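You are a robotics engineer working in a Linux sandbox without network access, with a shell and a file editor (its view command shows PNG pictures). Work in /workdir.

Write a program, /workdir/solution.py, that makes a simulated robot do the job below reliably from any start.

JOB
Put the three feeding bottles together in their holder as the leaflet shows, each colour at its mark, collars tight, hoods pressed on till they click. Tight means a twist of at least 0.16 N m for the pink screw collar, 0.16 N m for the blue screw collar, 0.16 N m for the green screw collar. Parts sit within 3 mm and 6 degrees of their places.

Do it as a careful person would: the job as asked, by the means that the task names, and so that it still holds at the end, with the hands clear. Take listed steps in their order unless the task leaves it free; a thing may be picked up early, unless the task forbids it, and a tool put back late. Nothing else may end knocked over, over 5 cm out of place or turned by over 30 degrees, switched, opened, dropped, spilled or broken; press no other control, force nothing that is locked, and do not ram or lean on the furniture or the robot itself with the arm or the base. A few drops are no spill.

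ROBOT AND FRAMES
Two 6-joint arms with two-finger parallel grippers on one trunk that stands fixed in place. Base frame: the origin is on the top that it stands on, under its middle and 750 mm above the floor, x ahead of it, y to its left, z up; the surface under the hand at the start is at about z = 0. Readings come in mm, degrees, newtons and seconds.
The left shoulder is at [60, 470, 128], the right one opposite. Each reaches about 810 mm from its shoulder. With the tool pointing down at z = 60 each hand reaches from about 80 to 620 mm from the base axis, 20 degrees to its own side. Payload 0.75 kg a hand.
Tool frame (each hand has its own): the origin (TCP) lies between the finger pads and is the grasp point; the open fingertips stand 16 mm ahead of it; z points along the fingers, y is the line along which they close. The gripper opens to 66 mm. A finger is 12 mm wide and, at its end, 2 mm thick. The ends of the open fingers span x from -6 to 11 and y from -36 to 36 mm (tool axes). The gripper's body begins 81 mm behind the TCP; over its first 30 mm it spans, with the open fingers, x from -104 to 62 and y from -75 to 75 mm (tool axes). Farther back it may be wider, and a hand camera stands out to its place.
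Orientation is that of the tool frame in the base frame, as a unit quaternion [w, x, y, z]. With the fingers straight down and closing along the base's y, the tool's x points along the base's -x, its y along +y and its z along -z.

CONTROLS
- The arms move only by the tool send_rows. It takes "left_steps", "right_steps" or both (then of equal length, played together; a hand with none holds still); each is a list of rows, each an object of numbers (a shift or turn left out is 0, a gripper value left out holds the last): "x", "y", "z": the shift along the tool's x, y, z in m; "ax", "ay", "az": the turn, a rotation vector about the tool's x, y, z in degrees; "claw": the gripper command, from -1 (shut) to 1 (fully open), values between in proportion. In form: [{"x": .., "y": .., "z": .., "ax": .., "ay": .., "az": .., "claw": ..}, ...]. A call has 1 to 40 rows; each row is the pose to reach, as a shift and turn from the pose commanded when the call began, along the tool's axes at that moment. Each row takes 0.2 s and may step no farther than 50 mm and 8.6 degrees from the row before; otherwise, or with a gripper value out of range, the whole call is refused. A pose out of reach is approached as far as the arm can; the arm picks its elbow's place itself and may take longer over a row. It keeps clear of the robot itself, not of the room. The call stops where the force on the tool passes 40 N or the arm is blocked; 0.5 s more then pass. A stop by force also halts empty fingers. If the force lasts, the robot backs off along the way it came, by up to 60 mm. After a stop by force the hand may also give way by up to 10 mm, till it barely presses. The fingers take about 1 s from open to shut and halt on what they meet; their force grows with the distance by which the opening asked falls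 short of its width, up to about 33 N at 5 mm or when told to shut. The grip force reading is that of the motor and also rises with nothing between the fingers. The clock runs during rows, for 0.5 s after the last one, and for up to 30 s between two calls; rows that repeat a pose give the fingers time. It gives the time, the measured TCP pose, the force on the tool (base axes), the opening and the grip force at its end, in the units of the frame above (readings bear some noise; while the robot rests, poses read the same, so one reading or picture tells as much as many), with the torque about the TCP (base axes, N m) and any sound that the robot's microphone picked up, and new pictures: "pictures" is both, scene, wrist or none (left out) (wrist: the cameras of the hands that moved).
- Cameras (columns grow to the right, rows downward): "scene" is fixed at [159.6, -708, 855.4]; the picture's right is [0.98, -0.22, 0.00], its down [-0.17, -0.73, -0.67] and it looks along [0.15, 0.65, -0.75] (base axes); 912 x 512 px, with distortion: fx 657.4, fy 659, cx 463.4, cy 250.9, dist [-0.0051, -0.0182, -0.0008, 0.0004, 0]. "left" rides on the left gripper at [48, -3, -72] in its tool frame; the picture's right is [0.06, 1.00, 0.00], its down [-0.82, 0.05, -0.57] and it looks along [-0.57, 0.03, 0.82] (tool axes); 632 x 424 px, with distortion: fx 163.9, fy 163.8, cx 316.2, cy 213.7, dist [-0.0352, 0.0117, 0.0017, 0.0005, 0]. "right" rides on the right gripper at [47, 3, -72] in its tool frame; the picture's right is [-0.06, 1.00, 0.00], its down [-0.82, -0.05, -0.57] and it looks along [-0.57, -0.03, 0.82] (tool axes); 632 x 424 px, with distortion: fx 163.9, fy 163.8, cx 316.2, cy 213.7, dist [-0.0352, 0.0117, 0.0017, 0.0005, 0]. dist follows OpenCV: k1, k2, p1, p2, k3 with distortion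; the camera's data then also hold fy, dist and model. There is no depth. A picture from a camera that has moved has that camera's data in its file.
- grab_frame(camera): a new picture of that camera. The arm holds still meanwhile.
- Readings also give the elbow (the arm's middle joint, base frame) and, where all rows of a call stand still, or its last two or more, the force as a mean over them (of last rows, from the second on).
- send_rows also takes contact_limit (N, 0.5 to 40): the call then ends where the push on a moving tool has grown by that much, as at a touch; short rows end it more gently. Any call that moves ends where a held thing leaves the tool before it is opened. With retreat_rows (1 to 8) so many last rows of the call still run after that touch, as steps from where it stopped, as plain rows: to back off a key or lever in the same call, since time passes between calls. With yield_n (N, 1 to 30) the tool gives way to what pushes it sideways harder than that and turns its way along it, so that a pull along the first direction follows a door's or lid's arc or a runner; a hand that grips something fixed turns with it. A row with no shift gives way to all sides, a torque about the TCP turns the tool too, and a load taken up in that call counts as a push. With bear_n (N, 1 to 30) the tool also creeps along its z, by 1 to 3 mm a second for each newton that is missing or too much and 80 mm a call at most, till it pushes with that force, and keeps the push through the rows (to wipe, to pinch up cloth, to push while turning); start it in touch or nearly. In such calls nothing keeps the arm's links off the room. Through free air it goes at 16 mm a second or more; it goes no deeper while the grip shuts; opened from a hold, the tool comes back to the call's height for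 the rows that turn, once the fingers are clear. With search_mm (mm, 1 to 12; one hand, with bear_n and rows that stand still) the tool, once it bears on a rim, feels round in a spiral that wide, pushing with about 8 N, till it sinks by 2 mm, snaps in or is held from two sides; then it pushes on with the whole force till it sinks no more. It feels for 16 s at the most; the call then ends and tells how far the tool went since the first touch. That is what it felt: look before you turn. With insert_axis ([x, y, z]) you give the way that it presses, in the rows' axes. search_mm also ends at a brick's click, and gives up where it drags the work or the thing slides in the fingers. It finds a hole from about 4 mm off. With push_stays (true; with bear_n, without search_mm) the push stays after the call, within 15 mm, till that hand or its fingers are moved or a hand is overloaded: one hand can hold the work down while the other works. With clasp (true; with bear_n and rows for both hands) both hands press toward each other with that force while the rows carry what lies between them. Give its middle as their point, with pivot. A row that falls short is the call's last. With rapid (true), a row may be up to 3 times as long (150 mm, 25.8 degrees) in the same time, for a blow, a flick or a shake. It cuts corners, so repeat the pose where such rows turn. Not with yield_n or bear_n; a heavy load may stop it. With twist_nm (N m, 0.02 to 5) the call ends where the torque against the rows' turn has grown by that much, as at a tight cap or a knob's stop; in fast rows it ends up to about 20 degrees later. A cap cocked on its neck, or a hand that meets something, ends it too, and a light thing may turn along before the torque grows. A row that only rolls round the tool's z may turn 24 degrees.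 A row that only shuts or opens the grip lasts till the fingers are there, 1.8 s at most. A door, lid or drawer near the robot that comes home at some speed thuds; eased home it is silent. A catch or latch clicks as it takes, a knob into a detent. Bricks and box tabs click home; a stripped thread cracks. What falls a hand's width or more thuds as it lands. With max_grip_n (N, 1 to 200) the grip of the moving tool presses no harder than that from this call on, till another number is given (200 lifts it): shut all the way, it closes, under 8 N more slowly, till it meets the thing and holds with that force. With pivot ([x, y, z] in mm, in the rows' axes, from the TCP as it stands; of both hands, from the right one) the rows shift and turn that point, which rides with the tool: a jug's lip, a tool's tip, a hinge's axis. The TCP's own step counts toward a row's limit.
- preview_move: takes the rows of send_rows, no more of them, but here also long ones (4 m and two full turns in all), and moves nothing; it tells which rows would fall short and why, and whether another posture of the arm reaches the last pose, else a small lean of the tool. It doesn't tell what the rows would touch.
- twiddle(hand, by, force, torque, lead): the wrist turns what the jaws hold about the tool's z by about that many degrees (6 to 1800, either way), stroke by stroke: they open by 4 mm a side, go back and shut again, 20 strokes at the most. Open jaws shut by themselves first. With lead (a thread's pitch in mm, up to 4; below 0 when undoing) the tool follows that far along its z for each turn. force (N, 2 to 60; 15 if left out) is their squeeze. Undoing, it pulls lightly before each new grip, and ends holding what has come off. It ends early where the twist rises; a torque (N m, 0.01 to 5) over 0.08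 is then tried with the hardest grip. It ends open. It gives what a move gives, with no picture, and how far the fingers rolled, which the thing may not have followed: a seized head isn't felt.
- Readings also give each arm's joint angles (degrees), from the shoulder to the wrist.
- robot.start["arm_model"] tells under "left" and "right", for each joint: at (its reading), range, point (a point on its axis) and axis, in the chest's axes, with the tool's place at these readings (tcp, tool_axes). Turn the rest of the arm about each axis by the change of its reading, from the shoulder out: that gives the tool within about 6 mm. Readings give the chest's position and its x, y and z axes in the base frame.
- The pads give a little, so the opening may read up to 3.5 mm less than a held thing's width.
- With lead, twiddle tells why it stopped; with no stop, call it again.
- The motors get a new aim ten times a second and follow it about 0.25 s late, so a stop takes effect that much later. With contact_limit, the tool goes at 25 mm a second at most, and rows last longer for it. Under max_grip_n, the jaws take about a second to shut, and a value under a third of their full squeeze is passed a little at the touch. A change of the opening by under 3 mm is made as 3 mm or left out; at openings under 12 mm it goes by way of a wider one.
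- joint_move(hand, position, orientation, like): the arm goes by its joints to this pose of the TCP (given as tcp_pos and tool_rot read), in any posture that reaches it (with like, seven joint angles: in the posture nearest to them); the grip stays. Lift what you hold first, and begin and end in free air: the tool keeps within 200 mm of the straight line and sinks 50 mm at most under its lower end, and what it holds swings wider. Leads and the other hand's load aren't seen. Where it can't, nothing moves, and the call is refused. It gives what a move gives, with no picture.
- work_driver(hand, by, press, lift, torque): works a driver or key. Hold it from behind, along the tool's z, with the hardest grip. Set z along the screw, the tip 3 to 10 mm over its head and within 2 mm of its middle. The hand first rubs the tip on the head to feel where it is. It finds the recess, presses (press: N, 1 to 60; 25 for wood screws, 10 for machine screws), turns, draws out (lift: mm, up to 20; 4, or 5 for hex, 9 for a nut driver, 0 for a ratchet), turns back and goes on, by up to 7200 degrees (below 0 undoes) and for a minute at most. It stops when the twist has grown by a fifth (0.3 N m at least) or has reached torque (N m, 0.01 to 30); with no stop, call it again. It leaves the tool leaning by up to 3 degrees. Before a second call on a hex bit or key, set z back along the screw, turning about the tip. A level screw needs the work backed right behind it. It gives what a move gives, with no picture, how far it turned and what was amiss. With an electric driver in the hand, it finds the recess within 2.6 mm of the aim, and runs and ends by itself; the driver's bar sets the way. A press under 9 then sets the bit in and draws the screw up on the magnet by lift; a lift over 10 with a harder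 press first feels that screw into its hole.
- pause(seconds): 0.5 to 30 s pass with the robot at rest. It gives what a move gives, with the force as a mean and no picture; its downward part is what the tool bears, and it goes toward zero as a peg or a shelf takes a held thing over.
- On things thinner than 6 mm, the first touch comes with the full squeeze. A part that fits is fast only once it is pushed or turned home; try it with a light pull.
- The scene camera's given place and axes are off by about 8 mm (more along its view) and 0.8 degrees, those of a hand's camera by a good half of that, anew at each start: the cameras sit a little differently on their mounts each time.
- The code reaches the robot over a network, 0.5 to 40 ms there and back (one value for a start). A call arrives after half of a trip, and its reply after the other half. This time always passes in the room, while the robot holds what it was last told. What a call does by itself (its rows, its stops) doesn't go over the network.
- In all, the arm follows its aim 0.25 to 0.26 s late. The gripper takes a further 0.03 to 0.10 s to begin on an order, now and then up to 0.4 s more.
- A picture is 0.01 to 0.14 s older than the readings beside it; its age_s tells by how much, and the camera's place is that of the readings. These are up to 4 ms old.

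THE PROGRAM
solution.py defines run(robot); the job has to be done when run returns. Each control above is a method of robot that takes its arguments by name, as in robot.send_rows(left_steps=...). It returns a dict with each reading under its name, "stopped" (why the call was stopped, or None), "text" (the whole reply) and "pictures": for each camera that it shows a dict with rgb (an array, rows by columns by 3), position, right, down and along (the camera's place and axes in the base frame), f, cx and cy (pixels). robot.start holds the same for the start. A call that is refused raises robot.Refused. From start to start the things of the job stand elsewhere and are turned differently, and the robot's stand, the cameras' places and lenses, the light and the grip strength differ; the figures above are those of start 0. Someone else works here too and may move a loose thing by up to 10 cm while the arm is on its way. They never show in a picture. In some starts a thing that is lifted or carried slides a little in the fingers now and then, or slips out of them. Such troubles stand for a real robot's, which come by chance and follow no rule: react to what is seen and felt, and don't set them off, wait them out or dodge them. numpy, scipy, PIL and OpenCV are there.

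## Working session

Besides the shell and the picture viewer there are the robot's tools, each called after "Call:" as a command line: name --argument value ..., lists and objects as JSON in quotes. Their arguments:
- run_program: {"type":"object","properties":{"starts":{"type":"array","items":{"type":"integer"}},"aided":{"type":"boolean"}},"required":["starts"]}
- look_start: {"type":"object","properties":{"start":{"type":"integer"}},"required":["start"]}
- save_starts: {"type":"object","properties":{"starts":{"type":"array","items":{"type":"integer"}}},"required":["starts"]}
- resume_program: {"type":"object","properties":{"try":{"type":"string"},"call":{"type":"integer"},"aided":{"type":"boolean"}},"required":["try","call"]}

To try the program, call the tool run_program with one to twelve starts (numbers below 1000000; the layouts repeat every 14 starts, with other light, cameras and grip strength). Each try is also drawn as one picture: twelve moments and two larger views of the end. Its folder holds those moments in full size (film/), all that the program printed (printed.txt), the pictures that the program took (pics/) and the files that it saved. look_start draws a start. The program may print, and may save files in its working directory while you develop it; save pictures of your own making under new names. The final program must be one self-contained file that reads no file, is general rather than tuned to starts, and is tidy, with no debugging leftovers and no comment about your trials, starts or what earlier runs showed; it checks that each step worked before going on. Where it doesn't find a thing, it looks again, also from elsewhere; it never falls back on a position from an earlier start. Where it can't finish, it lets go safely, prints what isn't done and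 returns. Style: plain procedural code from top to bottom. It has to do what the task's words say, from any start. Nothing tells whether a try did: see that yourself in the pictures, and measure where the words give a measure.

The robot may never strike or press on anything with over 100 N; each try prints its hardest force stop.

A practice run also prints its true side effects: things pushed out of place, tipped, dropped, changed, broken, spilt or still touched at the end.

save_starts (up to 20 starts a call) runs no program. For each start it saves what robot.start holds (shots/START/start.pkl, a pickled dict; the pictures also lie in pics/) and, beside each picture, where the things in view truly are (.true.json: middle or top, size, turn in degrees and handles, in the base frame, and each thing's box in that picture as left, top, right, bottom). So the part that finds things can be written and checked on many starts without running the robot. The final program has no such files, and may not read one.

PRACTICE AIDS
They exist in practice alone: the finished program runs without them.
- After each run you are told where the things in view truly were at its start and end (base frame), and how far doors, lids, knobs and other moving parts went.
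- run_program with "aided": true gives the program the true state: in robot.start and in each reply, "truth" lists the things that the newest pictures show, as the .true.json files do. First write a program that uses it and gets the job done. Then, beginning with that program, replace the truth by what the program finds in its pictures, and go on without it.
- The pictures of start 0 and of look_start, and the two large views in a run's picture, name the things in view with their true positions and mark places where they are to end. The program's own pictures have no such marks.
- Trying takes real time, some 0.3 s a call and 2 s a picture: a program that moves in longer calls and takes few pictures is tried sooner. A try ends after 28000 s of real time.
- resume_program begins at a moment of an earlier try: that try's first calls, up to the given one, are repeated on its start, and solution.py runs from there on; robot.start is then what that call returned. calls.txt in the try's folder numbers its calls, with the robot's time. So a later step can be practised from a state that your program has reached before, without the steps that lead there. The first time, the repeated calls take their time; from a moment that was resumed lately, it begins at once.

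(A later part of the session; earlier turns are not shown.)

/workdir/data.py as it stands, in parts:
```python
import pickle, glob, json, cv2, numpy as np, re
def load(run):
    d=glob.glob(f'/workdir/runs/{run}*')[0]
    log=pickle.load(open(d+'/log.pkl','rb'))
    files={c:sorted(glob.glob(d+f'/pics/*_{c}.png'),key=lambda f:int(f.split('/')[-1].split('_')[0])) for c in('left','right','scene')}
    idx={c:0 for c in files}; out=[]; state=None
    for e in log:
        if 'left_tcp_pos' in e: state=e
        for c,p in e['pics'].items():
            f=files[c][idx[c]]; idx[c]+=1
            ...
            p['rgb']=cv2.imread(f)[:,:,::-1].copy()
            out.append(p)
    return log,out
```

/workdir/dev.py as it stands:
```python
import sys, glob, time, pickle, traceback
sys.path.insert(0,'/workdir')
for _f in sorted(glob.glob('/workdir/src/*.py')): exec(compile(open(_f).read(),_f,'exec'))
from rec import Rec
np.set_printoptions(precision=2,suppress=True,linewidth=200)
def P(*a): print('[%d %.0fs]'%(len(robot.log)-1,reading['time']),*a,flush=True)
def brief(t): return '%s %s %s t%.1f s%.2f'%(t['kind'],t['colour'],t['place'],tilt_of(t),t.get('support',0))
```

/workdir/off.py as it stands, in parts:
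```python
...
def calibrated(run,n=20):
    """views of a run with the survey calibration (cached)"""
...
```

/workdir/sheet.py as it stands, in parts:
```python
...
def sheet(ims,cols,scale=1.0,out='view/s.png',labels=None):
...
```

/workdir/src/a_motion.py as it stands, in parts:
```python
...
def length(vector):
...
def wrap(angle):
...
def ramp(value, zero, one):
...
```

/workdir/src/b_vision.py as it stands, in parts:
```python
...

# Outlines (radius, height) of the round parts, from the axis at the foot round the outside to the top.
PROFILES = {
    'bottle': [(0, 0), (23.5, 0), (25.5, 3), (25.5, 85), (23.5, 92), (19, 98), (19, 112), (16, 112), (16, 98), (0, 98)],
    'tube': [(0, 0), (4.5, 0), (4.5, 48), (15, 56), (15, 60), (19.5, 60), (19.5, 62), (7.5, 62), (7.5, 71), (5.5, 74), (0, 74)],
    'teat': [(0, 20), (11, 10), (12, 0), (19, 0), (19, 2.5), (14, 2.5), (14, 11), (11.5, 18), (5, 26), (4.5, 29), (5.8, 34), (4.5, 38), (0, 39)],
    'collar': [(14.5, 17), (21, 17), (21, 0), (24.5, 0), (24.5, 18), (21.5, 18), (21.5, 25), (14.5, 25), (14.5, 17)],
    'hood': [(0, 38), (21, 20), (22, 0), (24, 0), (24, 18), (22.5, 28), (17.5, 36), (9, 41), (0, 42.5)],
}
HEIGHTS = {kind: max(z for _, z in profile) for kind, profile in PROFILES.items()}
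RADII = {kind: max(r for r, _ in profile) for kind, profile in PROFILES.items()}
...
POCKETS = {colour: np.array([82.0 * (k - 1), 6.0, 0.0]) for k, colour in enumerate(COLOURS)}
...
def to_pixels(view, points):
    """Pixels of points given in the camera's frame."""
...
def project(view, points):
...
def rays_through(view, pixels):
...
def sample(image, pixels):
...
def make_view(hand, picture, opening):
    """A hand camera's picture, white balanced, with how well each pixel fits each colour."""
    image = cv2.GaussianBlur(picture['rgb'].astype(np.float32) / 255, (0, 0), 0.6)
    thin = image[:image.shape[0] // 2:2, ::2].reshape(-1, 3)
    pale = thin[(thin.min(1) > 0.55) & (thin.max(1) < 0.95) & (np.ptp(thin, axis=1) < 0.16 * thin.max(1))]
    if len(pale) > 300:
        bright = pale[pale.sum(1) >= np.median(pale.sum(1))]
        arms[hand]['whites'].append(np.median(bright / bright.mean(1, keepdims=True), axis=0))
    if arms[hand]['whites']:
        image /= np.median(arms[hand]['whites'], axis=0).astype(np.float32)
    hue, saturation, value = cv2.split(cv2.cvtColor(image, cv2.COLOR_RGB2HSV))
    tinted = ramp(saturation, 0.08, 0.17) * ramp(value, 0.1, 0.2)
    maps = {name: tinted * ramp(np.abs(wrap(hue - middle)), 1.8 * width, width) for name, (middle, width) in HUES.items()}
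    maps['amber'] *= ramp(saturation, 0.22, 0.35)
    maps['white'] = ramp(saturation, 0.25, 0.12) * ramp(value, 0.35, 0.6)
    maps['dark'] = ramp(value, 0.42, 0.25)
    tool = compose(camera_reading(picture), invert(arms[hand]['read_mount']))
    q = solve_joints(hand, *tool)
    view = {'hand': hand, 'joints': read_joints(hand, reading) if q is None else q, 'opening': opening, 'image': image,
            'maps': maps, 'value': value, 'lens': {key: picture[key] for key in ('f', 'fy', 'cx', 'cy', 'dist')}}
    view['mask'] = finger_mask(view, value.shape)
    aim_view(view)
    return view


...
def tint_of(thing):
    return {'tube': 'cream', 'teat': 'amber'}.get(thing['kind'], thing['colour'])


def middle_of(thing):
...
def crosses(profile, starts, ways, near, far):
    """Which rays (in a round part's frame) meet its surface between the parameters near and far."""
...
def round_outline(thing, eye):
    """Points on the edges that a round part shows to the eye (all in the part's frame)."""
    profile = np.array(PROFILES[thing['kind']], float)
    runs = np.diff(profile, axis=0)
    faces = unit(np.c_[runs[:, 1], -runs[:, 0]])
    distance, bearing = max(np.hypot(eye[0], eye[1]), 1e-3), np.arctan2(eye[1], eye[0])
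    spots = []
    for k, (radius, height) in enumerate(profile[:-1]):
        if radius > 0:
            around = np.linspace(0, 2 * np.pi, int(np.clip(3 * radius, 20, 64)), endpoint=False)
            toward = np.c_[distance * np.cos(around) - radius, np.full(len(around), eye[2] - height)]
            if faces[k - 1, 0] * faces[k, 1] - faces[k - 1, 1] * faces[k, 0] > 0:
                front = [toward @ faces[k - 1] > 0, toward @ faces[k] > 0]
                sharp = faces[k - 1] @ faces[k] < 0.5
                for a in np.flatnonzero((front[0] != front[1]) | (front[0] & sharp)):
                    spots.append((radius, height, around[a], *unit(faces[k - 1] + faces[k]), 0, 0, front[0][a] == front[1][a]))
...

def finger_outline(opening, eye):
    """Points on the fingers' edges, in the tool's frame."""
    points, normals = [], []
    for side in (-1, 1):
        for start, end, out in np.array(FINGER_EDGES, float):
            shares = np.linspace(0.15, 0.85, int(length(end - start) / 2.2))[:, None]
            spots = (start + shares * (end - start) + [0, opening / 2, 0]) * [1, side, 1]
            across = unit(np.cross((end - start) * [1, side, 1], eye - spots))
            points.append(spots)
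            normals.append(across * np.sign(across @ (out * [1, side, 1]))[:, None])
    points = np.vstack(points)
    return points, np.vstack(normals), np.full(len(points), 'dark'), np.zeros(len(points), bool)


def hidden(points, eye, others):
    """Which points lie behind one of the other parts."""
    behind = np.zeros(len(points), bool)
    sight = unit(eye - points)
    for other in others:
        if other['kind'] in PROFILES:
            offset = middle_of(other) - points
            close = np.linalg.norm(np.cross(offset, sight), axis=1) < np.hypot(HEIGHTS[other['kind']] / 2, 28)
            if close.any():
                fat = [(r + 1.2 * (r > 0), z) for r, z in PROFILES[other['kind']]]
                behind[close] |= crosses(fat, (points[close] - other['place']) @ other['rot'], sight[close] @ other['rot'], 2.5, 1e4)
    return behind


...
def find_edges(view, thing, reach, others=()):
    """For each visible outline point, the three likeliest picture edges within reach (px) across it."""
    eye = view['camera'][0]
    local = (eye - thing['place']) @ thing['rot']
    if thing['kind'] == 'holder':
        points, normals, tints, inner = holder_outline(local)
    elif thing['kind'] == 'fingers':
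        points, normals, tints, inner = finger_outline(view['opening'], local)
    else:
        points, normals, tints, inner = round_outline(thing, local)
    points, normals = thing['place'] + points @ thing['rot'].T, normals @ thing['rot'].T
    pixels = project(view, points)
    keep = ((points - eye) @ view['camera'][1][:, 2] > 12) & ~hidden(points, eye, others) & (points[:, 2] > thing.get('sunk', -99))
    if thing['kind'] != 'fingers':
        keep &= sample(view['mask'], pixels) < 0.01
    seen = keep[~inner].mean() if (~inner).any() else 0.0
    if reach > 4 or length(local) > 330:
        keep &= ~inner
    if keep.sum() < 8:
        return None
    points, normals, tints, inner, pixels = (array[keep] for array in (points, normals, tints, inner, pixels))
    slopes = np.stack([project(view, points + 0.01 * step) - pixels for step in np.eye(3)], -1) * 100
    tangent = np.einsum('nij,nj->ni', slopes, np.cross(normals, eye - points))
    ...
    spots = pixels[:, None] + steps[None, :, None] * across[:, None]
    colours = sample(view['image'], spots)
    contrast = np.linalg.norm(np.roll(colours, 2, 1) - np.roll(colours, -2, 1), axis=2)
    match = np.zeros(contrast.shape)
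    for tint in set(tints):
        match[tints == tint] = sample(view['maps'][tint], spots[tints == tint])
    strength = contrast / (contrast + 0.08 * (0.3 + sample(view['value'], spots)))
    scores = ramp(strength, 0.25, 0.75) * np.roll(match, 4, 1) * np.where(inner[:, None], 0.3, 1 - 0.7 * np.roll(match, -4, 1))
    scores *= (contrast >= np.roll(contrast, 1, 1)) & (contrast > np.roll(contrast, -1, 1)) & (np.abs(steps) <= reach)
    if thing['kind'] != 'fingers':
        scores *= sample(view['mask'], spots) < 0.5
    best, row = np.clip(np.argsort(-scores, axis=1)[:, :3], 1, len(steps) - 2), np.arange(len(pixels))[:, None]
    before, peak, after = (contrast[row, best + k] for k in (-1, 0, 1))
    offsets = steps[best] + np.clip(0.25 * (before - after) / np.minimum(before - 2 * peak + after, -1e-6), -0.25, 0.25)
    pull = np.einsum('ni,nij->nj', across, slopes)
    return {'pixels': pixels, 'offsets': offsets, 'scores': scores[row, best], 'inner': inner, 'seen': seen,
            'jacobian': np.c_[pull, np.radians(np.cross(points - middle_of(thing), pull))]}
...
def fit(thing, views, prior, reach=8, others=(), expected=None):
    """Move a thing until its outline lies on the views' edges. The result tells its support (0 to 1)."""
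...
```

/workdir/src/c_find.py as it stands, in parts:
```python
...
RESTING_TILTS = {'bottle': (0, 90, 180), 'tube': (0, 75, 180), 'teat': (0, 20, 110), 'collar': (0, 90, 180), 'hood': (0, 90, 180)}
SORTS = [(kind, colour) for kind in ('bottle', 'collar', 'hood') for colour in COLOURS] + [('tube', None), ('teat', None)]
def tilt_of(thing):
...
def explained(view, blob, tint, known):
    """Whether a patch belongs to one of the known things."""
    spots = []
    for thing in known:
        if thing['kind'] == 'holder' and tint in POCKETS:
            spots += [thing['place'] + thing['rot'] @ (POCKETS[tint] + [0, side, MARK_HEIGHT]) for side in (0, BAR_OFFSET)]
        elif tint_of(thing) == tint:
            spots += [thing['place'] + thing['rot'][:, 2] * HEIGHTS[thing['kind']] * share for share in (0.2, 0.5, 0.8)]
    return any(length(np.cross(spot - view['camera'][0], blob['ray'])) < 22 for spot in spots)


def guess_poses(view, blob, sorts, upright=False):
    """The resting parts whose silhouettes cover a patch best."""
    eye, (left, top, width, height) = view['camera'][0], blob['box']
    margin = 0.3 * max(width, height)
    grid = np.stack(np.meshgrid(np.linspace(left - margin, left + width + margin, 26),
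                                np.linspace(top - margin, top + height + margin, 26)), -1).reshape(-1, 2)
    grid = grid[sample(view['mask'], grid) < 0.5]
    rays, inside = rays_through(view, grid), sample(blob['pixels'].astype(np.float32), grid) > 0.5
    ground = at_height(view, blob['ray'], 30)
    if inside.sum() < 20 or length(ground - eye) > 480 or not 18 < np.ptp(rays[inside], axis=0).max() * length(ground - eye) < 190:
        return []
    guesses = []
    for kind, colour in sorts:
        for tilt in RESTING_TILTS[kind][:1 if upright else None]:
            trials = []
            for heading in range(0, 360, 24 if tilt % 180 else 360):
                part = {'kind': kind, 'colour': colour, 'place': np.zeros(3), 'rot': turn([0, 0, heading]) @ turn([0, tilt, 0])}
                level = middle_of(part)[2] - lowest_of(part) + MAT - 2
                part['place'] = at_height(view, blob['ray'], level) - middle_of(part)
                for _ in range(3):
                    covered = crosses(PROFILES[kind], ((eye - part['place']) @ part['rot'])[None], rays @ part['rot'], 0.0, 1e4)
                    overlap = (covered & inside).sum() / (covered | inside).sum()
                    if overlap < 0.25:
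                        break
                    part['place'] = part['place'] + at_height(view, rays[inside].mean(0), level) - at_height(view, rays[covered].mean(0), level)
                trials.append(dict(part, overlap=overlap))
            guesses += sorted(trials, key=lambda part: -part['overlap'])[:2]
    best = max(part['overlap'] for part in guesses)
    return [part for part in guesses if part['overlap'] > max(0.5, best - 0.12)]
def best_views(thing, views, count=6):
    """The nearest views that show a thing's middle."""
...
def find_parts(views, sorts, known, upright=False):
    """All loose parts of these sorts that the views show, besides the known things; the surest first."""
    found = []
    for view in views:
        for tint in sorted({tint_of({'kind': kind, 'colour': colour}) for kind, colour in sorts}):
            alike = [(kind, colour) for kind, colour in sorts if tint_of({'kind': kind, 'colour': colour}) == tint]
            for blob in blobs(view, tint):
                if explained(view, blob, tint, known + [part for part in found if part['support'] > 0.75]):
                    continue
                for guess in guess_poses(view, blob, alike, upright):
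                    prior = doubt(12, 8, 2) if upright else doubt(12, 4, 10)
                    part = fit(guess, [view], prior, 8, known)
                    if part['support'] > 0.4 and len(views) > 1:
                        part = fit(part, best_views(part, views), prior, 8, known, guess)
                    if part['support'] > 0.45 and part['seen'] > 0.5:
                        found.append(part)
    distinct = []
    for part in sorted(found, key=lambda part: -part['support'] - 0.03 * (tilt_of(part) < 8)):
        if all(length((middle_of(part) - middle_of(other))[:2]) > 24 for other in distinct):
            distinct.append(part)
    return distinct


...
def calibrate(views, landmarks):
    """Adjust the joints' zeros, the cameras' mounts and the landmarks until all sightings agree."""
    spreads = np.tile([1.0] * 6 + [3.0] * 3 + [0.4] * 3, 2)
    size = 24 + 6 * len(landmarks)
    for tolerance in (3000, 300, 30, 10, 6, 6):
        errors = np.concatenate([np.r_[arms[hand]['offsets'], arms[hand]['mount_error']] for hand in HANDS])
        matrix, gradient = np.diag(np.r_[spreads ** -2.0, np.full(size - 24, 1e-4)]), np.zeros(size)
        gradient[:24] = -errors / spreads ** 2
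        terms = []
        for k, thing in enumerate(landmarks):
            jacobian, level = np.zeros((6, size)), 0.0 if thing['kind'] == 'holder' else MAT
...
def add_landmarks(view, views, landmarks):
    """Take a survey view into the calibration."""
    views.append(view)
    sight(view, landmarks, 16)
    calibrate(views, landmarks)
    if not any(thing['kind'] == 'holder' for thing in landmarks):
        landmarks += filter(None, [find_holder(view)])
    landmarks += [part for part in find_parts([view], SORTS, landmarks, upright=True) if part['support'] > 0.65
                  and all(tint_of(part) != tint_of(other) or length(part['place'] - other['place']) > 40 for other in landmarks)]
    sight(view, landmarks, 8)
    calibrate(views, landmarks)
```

View /workdir/view/s.png

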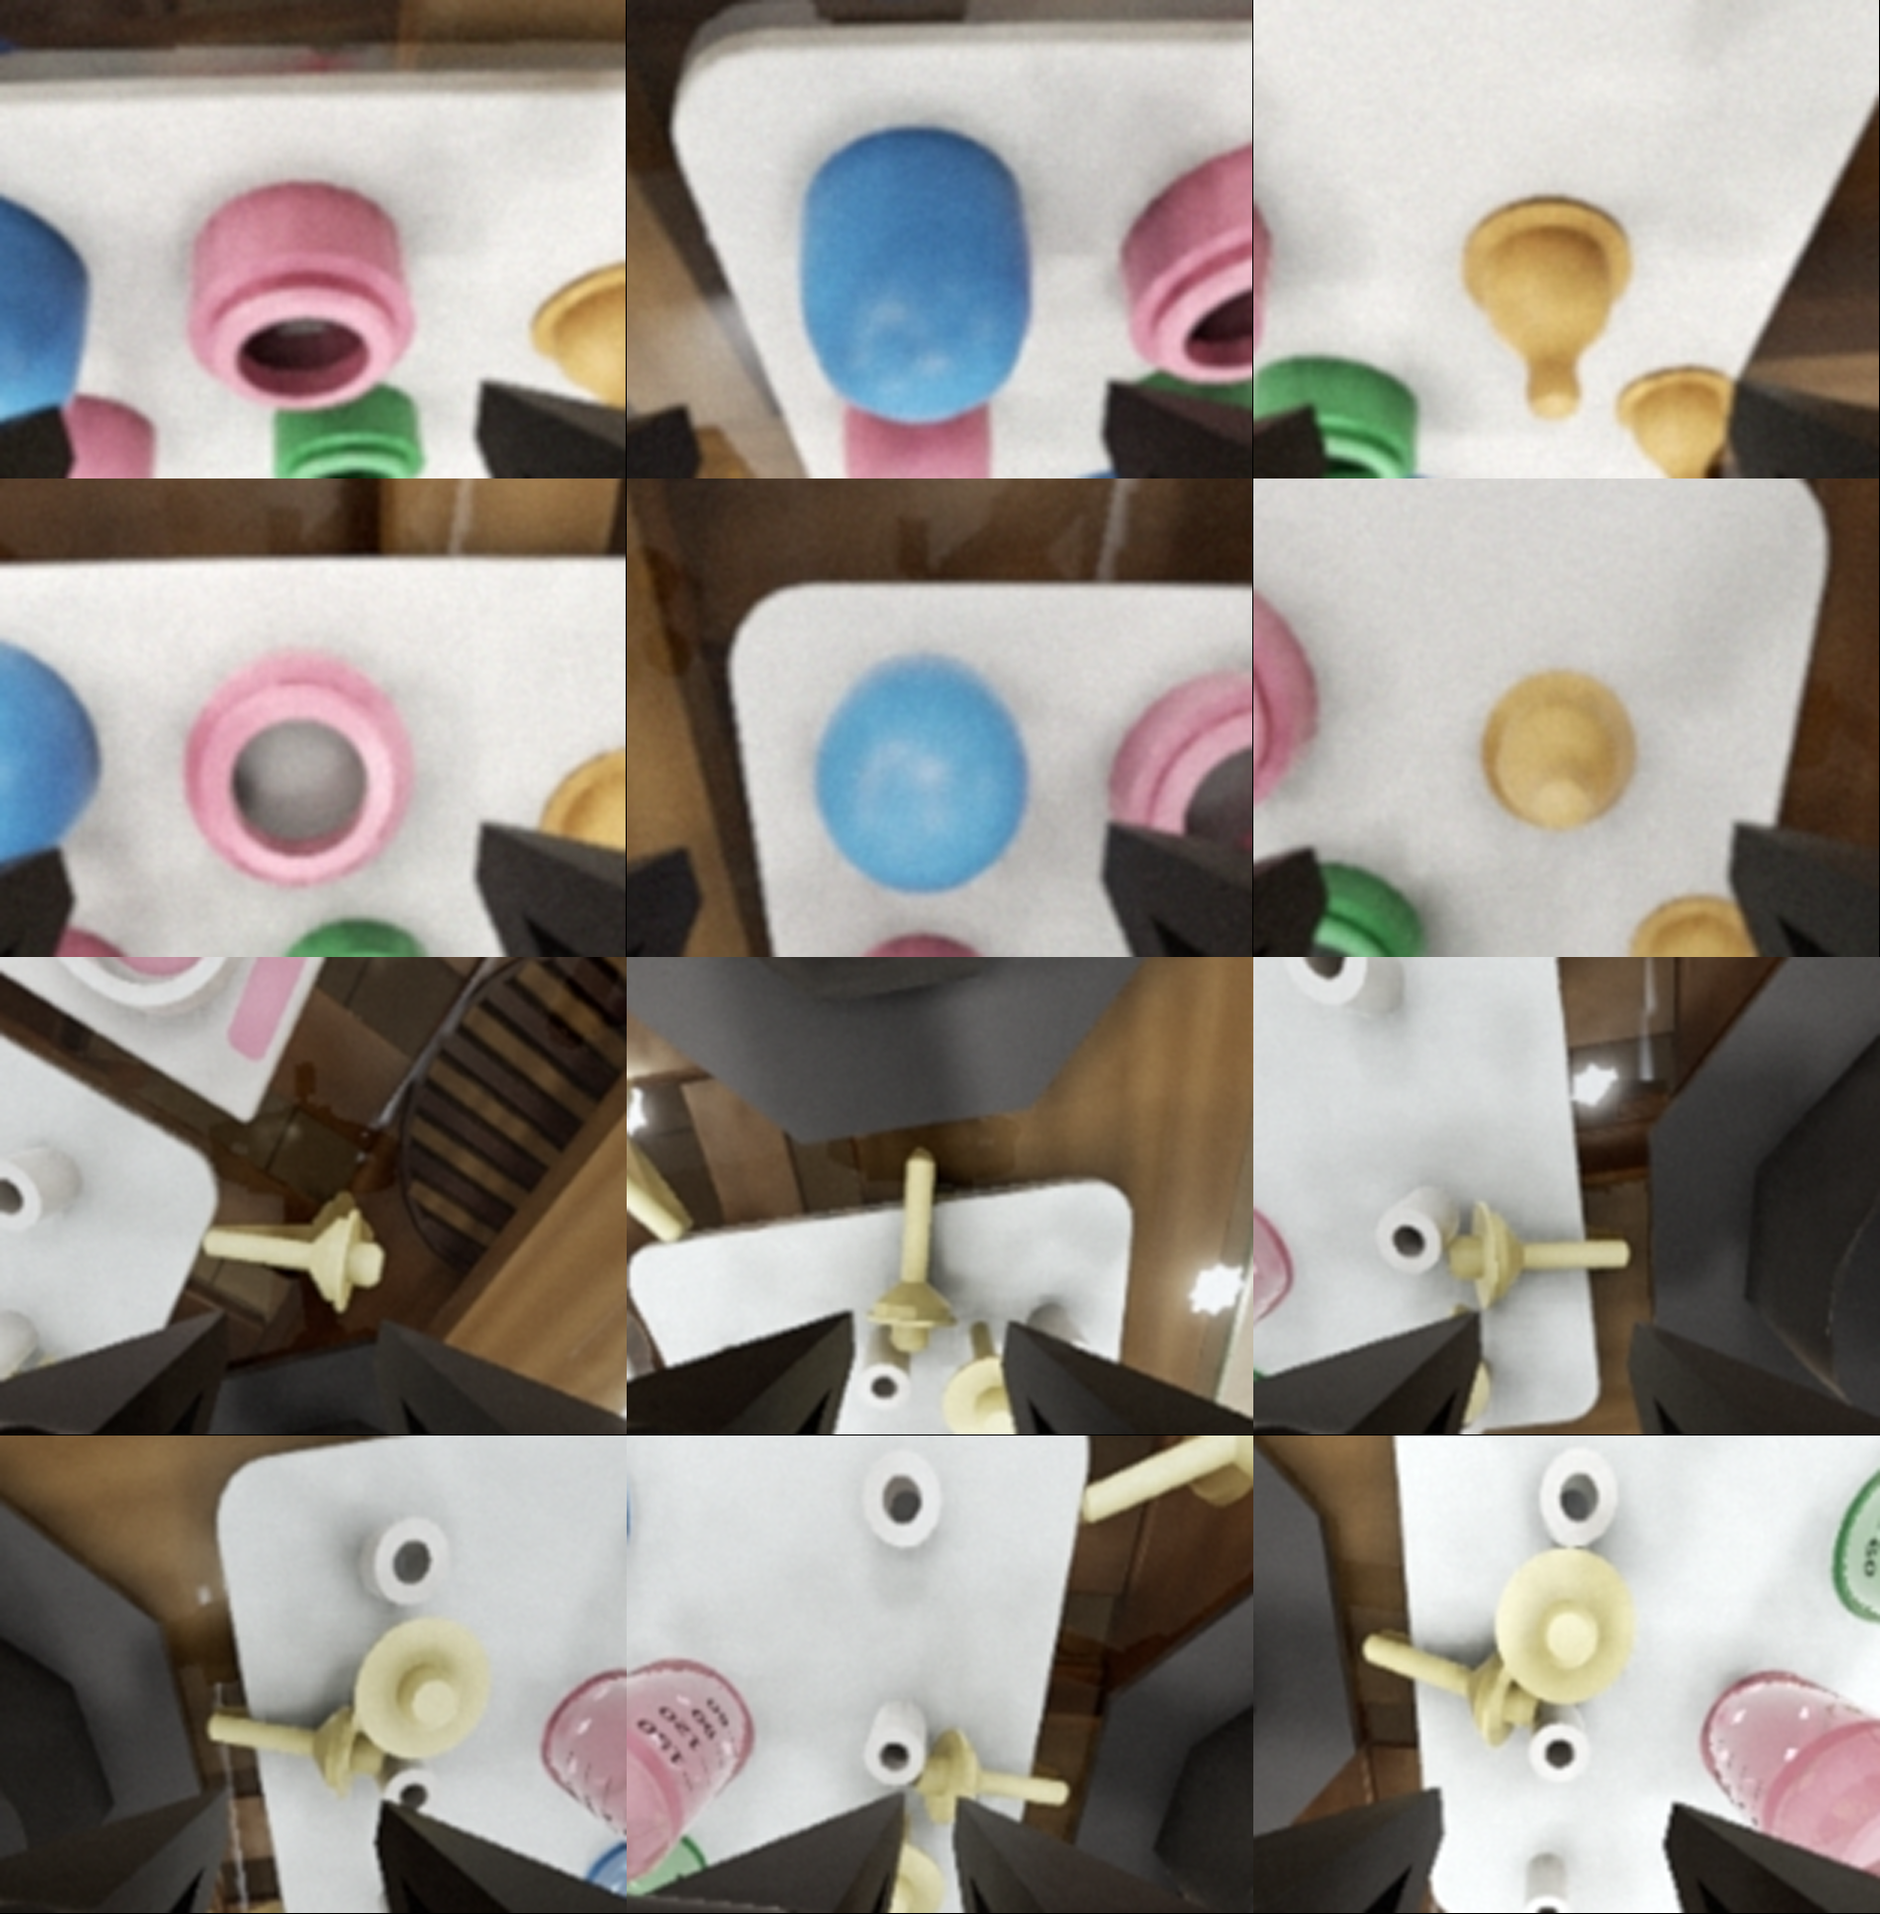

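```bash
cd /workdir; cat > t4.py <<'EOF'
exec(open('/workdir/off.py').read())
ims=[]
for run in('012_start2','012_start11','012_start4'):
    V,lm=calibrated(run)
    for k in (9,11,12,13):
        v=V[k];m=v['maps'];o=np.dstack([m['blue'],np.maximum(m['green'],m['cream']),np.maximum(m['pink'],m['cream'])])
        c=project(v,np.array([[370,460,60.]]))[0].astype(int);x0=np.clip(c[0]-130,0,372);y0=np.clip(c[1]-90,0,240)
        ims.append(np.vstack([v['rgb'][y0:y0+180,x0:x0+260,::-1],(np.clip(o,0,1)*255).astype(np.uint8)[y0:y0+180,x0:x0+260]]))
        hsv=cv2.cvtColor(v['image'],cv2.COLOR_RGB2HSV);s=''
        for t in v['truth']:
            if 'feeding' in t['name'] and 'box' in t:
                l,tp,r,b=t['box'];w,h=r-l,b-tp;q=hsv[tp+h//3:b-h//3,l+w//3:r-w//3].reshape(-1,3)
                if len(q)>20: p=np.percentile(q,[15,50,85],axis=0);s+=' %s h%s s%s'%(t['name'][0],p[:,0].round(),p[:,1])
        print(s)
sheet(ims,6,1.2)
EOF
python3 t4.py
```

```text
(no output)
```

View /workdir/view/s.png

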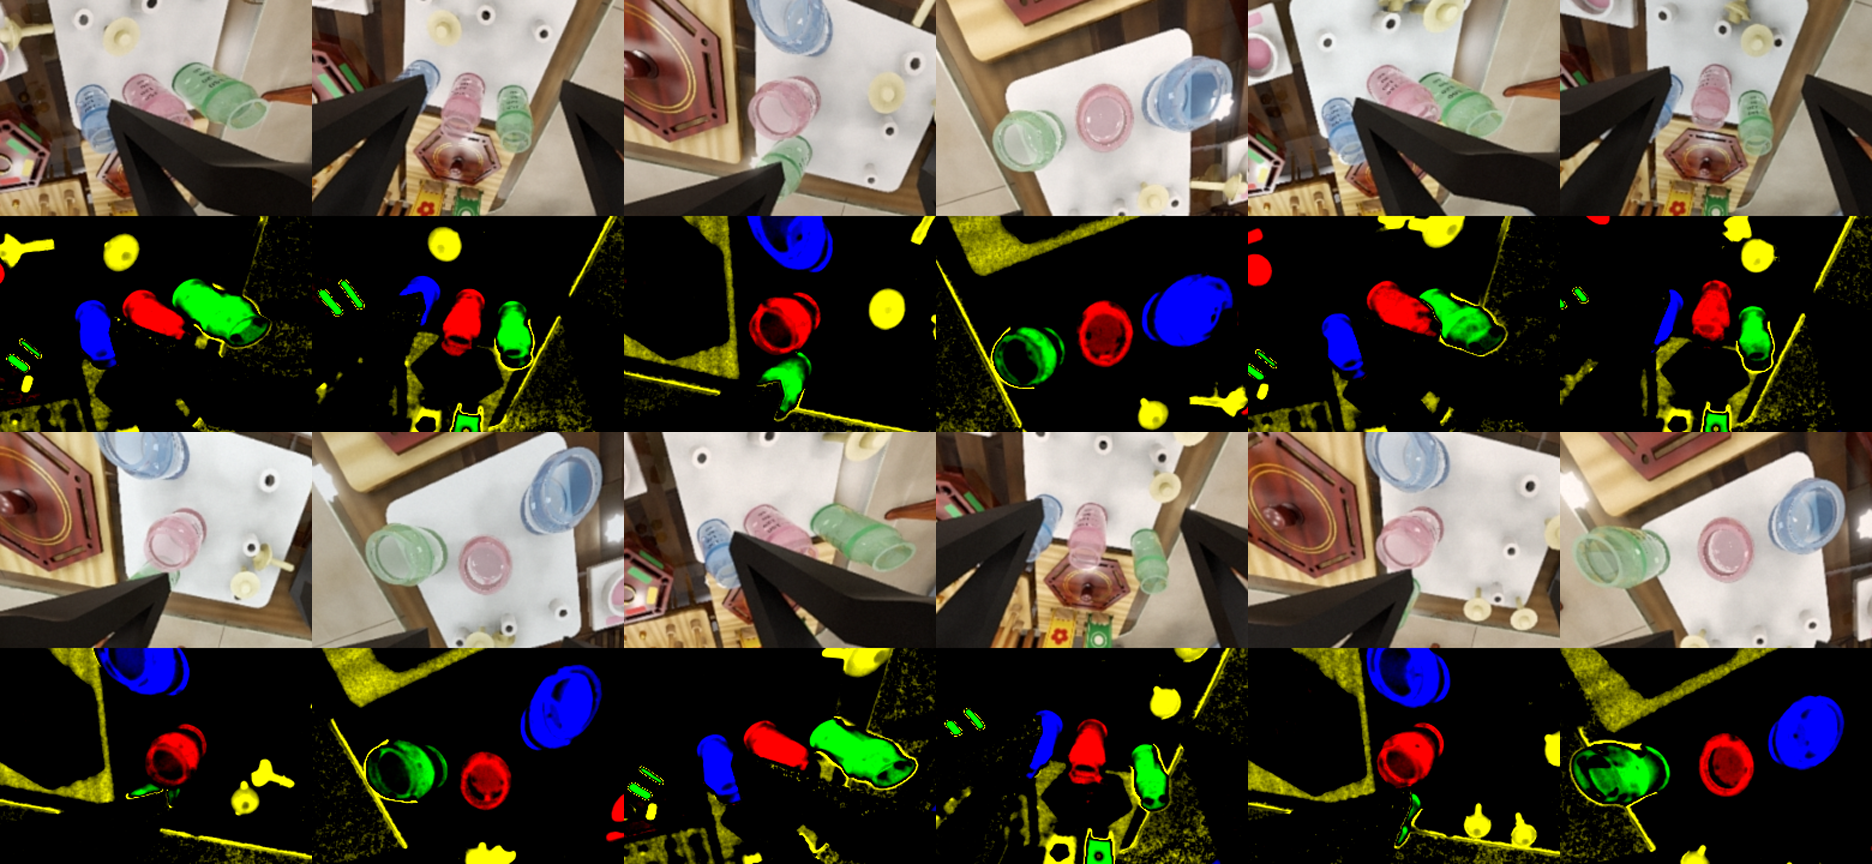

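```bash
cd /workdir; python3 - <<'EOF'
s=open('src/b_vision.py').read()
old=s[s.index("HUES = "):s.index("# Outlines (radius")]
s=s.replace(old,'''# For each tint: its hues (middle, half width, fading) and the saturations from which it begins and fully counts.
TINTS = {'pink': (332, 17, 14, 0.10, 0.19), 'blue': (209, 16, 13, 0.10, 0.19), 'green': (137, 24, 19, 0.10, 0.19),
         'pale pink': (335, 28, 12, 0.035, 0.08), 'pale blue': (215, 28, 20, 0.05, 0.11), 'pale green': (126, 42, 18, 0.035, 0.08),
         'amber': (39, 7, 6, 0.22, 0.35), 'cream': (53, 8, 6, 0.08, 0.16)}

''')
old=s[s.index("    tinted = ramp("):s.index("    maps['white']")]
s=s.replace(old,'''    maps = {name: ramp(np.abs(wrap(hue - middle)), width + fading, width) * ramp(saturation, faint, full) * ramp(value, 0.1, 0.2)
            for name, (middle, width, fading, faint, full) in TINTS.items()}
''')
s=s.replace("    maps['dark'] = ramp(value, 0.42, 0.25)\n","")
s=s.replace('''    return {'tube': 'cream', 'teat': 'amber'}.get(thing['kind'], thing['colour'])''','''    return {'tube': 'cream', 'teat': 'amber', 'bottle': 'pale %s' % thing['colour']}.get(thing['kind'], thing['colour'])''')
old=s[s.index("def finger_outline"):s.index("def hidden(")]
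s=s.replace(old,'')
s=s.replace('''    elif thing['kind'] == 'fingers':
        points, normals, tints, inner = finger_outline(view['opening'], local)
''','')
s=s.replace('''    if thing['kind'] != 'fingers':
        keep &= ''','''    keep &= ''')
s=s.replace('''    if thing['kind'] != 'fingers':
        scores *= ''','''    scores *= ''')
old=s[s.index("PROFILES = {"):s.index("HEIGHTS = ")]
s=s.replace(old,'''PROFILES = {
    'bottle': [(0, 0), (23.5, 0), (25.5, 3), (25.7, 78), (25.5, 85), (23.5, 92), (19, 98), (19, 112), (16, 112), (16, 98), (0, 98)],
    'tube': [(0, 0), (4, 0), (5, 1.5), (5, 46), (15.5, 56), (15.5, 60), (19.5, 60), (19.5, 62), (7.5, 62), (7.5, 71), (5.5, 74), (0, 74)],
    'teat': [(0, 20), (11, 10), (12, 0), (19, 0), (19, 2.5), (13.7, 2.5), (13.7, 11), (11.5, 18), (5, 26), (4.5, 29), (5.8, 34), (4.5, 38), (0, 39)],
    'collar': [(14.3, 16.5), (21, 16.5), (21, 0), (23.5, 0), (24.5, 1.5), (24.5, 16), (23, 18), (21, 18), (21, 24), (20, 25), (14.3, 25), (14.3, 16.5)],
    'hood': [(0, 38), (21, 20), (22, 0), (24, 0), (24, 18), (22.5, 28), (17.5, 36), (9, 41), (0, 42.5)],
}
''')
open('src/b_vision.py','w').write(s)

s=open('src/c_find.py').read()
s=s.replace("thing['kind'] == 'holder' and tint in POCKETS:","thing['kind'] == 'holder' and shade in POCKETS:").replace("(POCKETS[tint] + [0, side","(POCKETS[shade] + [0, side")
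s=s.replace("        elif tint_of(thing) == tint:","        elif thing['kind'] in RESTING_TILTS and tint_of(thing).endswith(shade):")
s=s.replace('''    spots = []
    for thing in known:''','''    spots, shade = [], tint.split()[-1]
    for thing in known:''')
s=s.replace('''def guess_poses(view, blob, sorts, upright=False):
    """The resting parts whose silhouettes cover a patch best."""
    eye, (left, top, width, height) = view['camera'][0], blob['box']
    margin = 0.3 * max(width, height)
    grid = np.stack(np.meshgrid(np.linspace(left - margin, left + width + margin, 26),
                                np.linspace(top - margin, top + height + margin, 26)), -1).reshape(-1, 2)
    grid = grid[sample(view['mask'], grid) < 0.5]
    rays,''','''def pixel_grid(view, low, high):
    """A grid over a box of the picture, without the pixels that the hand hides."""
    grid = np.stack(np.meshgrid(*np.linspace(low, high, 26).T), -1).reshape(-1, 2)
    return grid[sample(view['mask'], grid) < 0.5]


def covers(part, view, rays):
    return crosses(PROFILES[part['kind']], ((view['camera'][0] - part['place']) @ part['rot'])[None], rays @ part['rot'], 0.0, 1e4)


def filling(part, views, others=()):
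    """How well the part's colour fills its silhouette, and no more than that (0 to 1)."""
    shared, either = 0.0, 1.0
    for view in views:
        eye = view['camera'][0]
        outline = project(view, part['place'] + round_outline(part, (eye - part['place']) @ part['rot'])[0] @ part['rot'].T)
        grid = pixel_grid(view, outline.min(0), outline.max(0))
        if len(grid):
            rays = rays_through(view, grid)
            free = ~hidden(eye + rays * length(middle_of(part) - eye), eye, others)
            match = sample(view['maps'][tint_of(part)], grid) * ramp(sample(view['value'], grid), 0.3, 0.45)
            covered = covers(part, view, rays)
            shared, either = shared + (match * covered)[free].sum(), either + np.maximum(match, covered)[free].sum()
    return shared / either


def guess_poses(view, blob, sorts, upright=False):
    """The resting parts whose silhouettes cover a patch best."""
    eye, corner, size = view['camera'][0], blob['box'][:2], blob['box'][2:]
    grid = pixel_grid(view, corner - 0.3 * size.max(), corner + size + 0.3 * size.max())
    rays,''')
s=s.replace("covered = crosses(PROFILES[kind], ((eye - part['place']) @ part['rot'])[None], rays @ part['rot'], 0.0, 1e4)","covered = covers(part, view, rays)")
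s=s.replace("[part for part in found if part['support'] > 0.75]","[part for part in found if part['score'] > 0.72]")
s=s.replace('''                    if part['support'] > 0.4 and len(views) > 1:
                        part = fit(part, best_views(part, views), prior, 8, known, guess)
                    if part['support'] > 0.45 and part['seen'] > 0.5:
                        found.append(part)
''','''                    showing = best_views(part, views)
                    if part['support'] > 0.4 and len(showing) > 1:
                        part = fit(part, showing, prior, 8, known, guess)
                    if part['support'] > 0.4 and part['seen'] > 0.5:
                        found.append(dict(part, score=(part['support'] + filling(part, showing, known)) / 2))
''')
s=s.replace("key=lambda part: -part['support'] - 0.03","key=lambda part: -part['score'] - 0.02")
s=s.replace("upright=True) if part['support'] > 0.65","upright=True) if part['score'] > 0.65")
s=s.replace("np.tile([1.0] * 6 + [3.0] * 3 + [0.4] * 3, 2)","np.tile([1.0] * 3 + [2.5] * 3 + [3.0] * 3 + [0.4] * 3, 2)")
open('src/c_find.py','w').write(s)
EOF
sed -i "s/s%.2f'%(t\['kind'\],t\['colour'\],t\['place'\],tilt_of(t),t.get('support',0))/s%.2f %.2f'%(t['kind'],t['colour'],t['place'],tilt_of(t),t.get('support',0),t.get('score',0))/" dev.py
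cat >> off.py <<'EOF'
def brief(t): return '%s %s %s t%.1f s%.2f %.2f'%(t['kind'],t['colour'],t['place'],tilt_of(t),t.get('support',0),t.get('score',0))
EOF
rm cache/*; cat > t4.py <<'EOF'
exec(open('/workdir/off.py').read())
for run in sys.argv[1:]:
    t0=time.time();V,lm=calibrated(run);t1=time.time()
    for h in HANDS: print(arms[h]['offsets'],arms[h]['mount_error'])
    holder=[t for t in lm if t['kind']=='holder']
    for t in holder+find_parts(V[2:20],SORTS,holder): print(brief(t))
    print(t1-t0,time.time()-t1)
EOF
(python3 t4.py 012_start2 > o1.txt &  python3 t4.py 012_start11 012_start4 > o2.txt; wait); cat o1.txt o2.txt
```

```text
[-2.24  0.11 -0.5   4.84  1.99 -1.51] [ 1.17  3.37  2.97 -0.21 -0.1  -0.01]
[-0.06 -0.04 -0.39  0.88 -0.05  1.35] [-2.63 -2.52  9.65 -0.4   0.1   0.07]
holder None [254.71 163.55  -1.3 ] t0.2 s0.87 0.00
hood green [403.96 -16.97   9.27] t2.5 s0.85 0.89
hood blue [ 405.41 -165.79    9.33] t1.0 s0.84 0.88
hood pink [404.23 -91.41   9.28] t0.8 s0.80 0.83
bottle blue [356.78 377.67   9.49] t0.7 s0.74 0.82
collar green [315.64 -92.49   9.47] t0.9 s0.79 0.80
teat None [231.79  -6.93   7.47] t1.2 s0.80 0.80
teat None [209.83 -83.89   6.71] t0.2 s0.80 0.80
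tube None [183.31 409.29   8.63] t0.7 s0.78 0.80
tube None [242.43 342.74   4.33] t66.0 s0.80 0.81
teat None [ 209.6  -211.03    5.5 ] t17.1 s0.76 0.80
collar blue [315.07 -18.38   8.9 ] t0.5 s0.77 0.78
tube None [259.9  412.49   9.33] t0.6 s0.71 0.77
collar pink [ 316.78 -166.65    9.63] t1.7 s0.75 0.76
bottle pink [357.16 452.64   9.45] t0.8 s0.66 0.72
bottle green [357.97 527.38  10.38] t0.4 s0.68 0.69
teat None [641.66 464.81   7.84] t26.2 s0.54 0.52
teat None [486.18 355.35  19.78] t110.3 s0.46 0.51
teat None [635.61 467.95  29.67] t97.7 s0.44 0.44
teat None [479.57 548.85  18.71] t90.7 s0.41 0.42
15.600841760635376 36.50017237663269
[ 1.16  1.07 -0.93 -2.87 -0.99  2.25] [-1.35 -0.57 -0.15 -0.61  0.08 -0.05]
[ 0.25  0.05 -0.4   0.83 -0.72  5.31] [-5.86  2.76  2.53 -0.72  0.26  0.09]
holder None [242.68 192.6   -0.49] t0.1 s0.88 0.00
hood green [388.53 -47.49   8.78] t0.9 s0.86 0.90
hood blue [ 377.83 -195.17   33.49] t179.4 s0.80 0.85
bottle pink [342.64 449.21   8.11] t1.0 s0.76 0.83
collar green [ 295.23 -115.39    9.88] t1.0 s0.81 0.82
bottle blue [374.62 370.75   8.08] t1.0 s0.72 0.80
tube None [192.7  366.33   4.68] t75.3 s0.83 0.81
collar blue [300.41 -41.42   8.84] t0.2 s0.80 0.79
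tube None [252.31 489.11   9.03] t1.6 s0.76 0.79
teat None [ 226.59 -163.78    7.22] t0.5 s0.80 0.78
teat None [ 190.23 -102.02    7.85] t1.7 s0.77 0.77
hood pink [ 383.11 -121.43    8.26] t0.8 s0.76 0.75
teat None [235.07 -14.35   8.59] t0.6 s0.69 0.72
tube None [178.12 472.32   9.62] t72.4 s0.69 0.72
collar pink [ 306.81 -186.41    9.05] t1.0 s0.66 0.66
bottle green [374.4  520.82   7.7 ] t1.4 s0.59 0.65
teat None [ 162.69 -539.77   29.79] t138.6 s0.41 0.23
15.899019718170166 35.94974374771118
[ 0.22  0.63  0.14 -2.6   3.17 -0.87] [-2.98  0.14  3.43 -0.14 -0.2   0.02]
[ 1.55  0.23 -0.46  1.05 -0.68  1.3 ] [ 1.55 -1.83  2.67 -0.35 -0.34  0.06]
holder None [217.68 172.33  -0.34] t0.0 s0.86 0.00
hood green [395.15 -11.92   9.29] t1.4 s0.86 0.90
hood blue [ 396.65 -159.86    9.01] t1.1 s0.86 0.89
hood pink [395.84 -85.99   8.65] t0.9 s0.84 0.86
bottle blue [357.69 376.4    7.47] t1.2 s0.78 0.85
teat None [ 233.5  -112.4     7.68] t0.5 s0.85 0.82
teat None [245.43 -27.74   8.15] t0.5 s0.82 0.82
bottle pink [356.68 451.25   6.69] t1.4 s0.73 0.81
tube None [192.22 409.46   7.48] t1.3 s0.74 0.79
collar green [307.25 -86.92   8.9 ] t0.3 s0.79 0.79
collar blue [306.67 -13.33   9.06] t1.1 s0.78 0.77
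collar pink [ 308.39 -161.      9.25] t1.2 s0.76 0.77
tube None [265.42 534.07   7.61] t1.1 s0.71 0.73
teat None [182.98 -30.72   9.09] t22.7 s0.73 0.71
bottle green [386.31 553.06   5.93] t0.7 s0.59 0.66
tube None [195.22 537.28   8.7 ] t0.7 s0.68 0.66
teat None [644.3  502.66   9.97] t70.1 s0.52 0.54
tube None [697.64 449.81  40.2 ] t85.5 s0.41 0.47
18.20257544517517 37.3034565448761
```

```bash
cd /workdir; cat > t4.py <<'EOF'
exec(open('/workdir/off.py').read())
ims=[]
for run in('012_start2','012_start11','012_start4'):
    V,lm=calibrated(run)
    for h in HANDS:
        vs=[v for v in V if v['hand']==h and v['opening']>65]
        med=np.percentile(np.array([v['rgb'] for v in vs]),75,axis=0).astype(np.uint8)
        s=4;x0,y0=200,160
        im=cv2.resize(med[y0:290,x0:432,::-1],None,fx=s,fy=s,interpolation=cv2.INTER_CUBIC);im=(255*(im/255.)**.6).astype(np.uint8)
        p,R=arms[h]['mount']
        for sd in(-1,1):
            for a,b,o in np.array(FINGER_EDGES,float):
                pts=(a+np.linspace(0,1,12)[:,None]*(b-a)+[0,33,0])*[1,sd,1]
                for u in to_pixels(vs[0],(pts-p)@R): cv2.circle(im,(int((u[0]-x0+.5)*s),int((u[1]-y0+.5)*s)),2,(0,255,0),-1)
        ims.append(im)
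sheet(ims,2)
EOF
python3 t4.py
```

```text
(no output)
```

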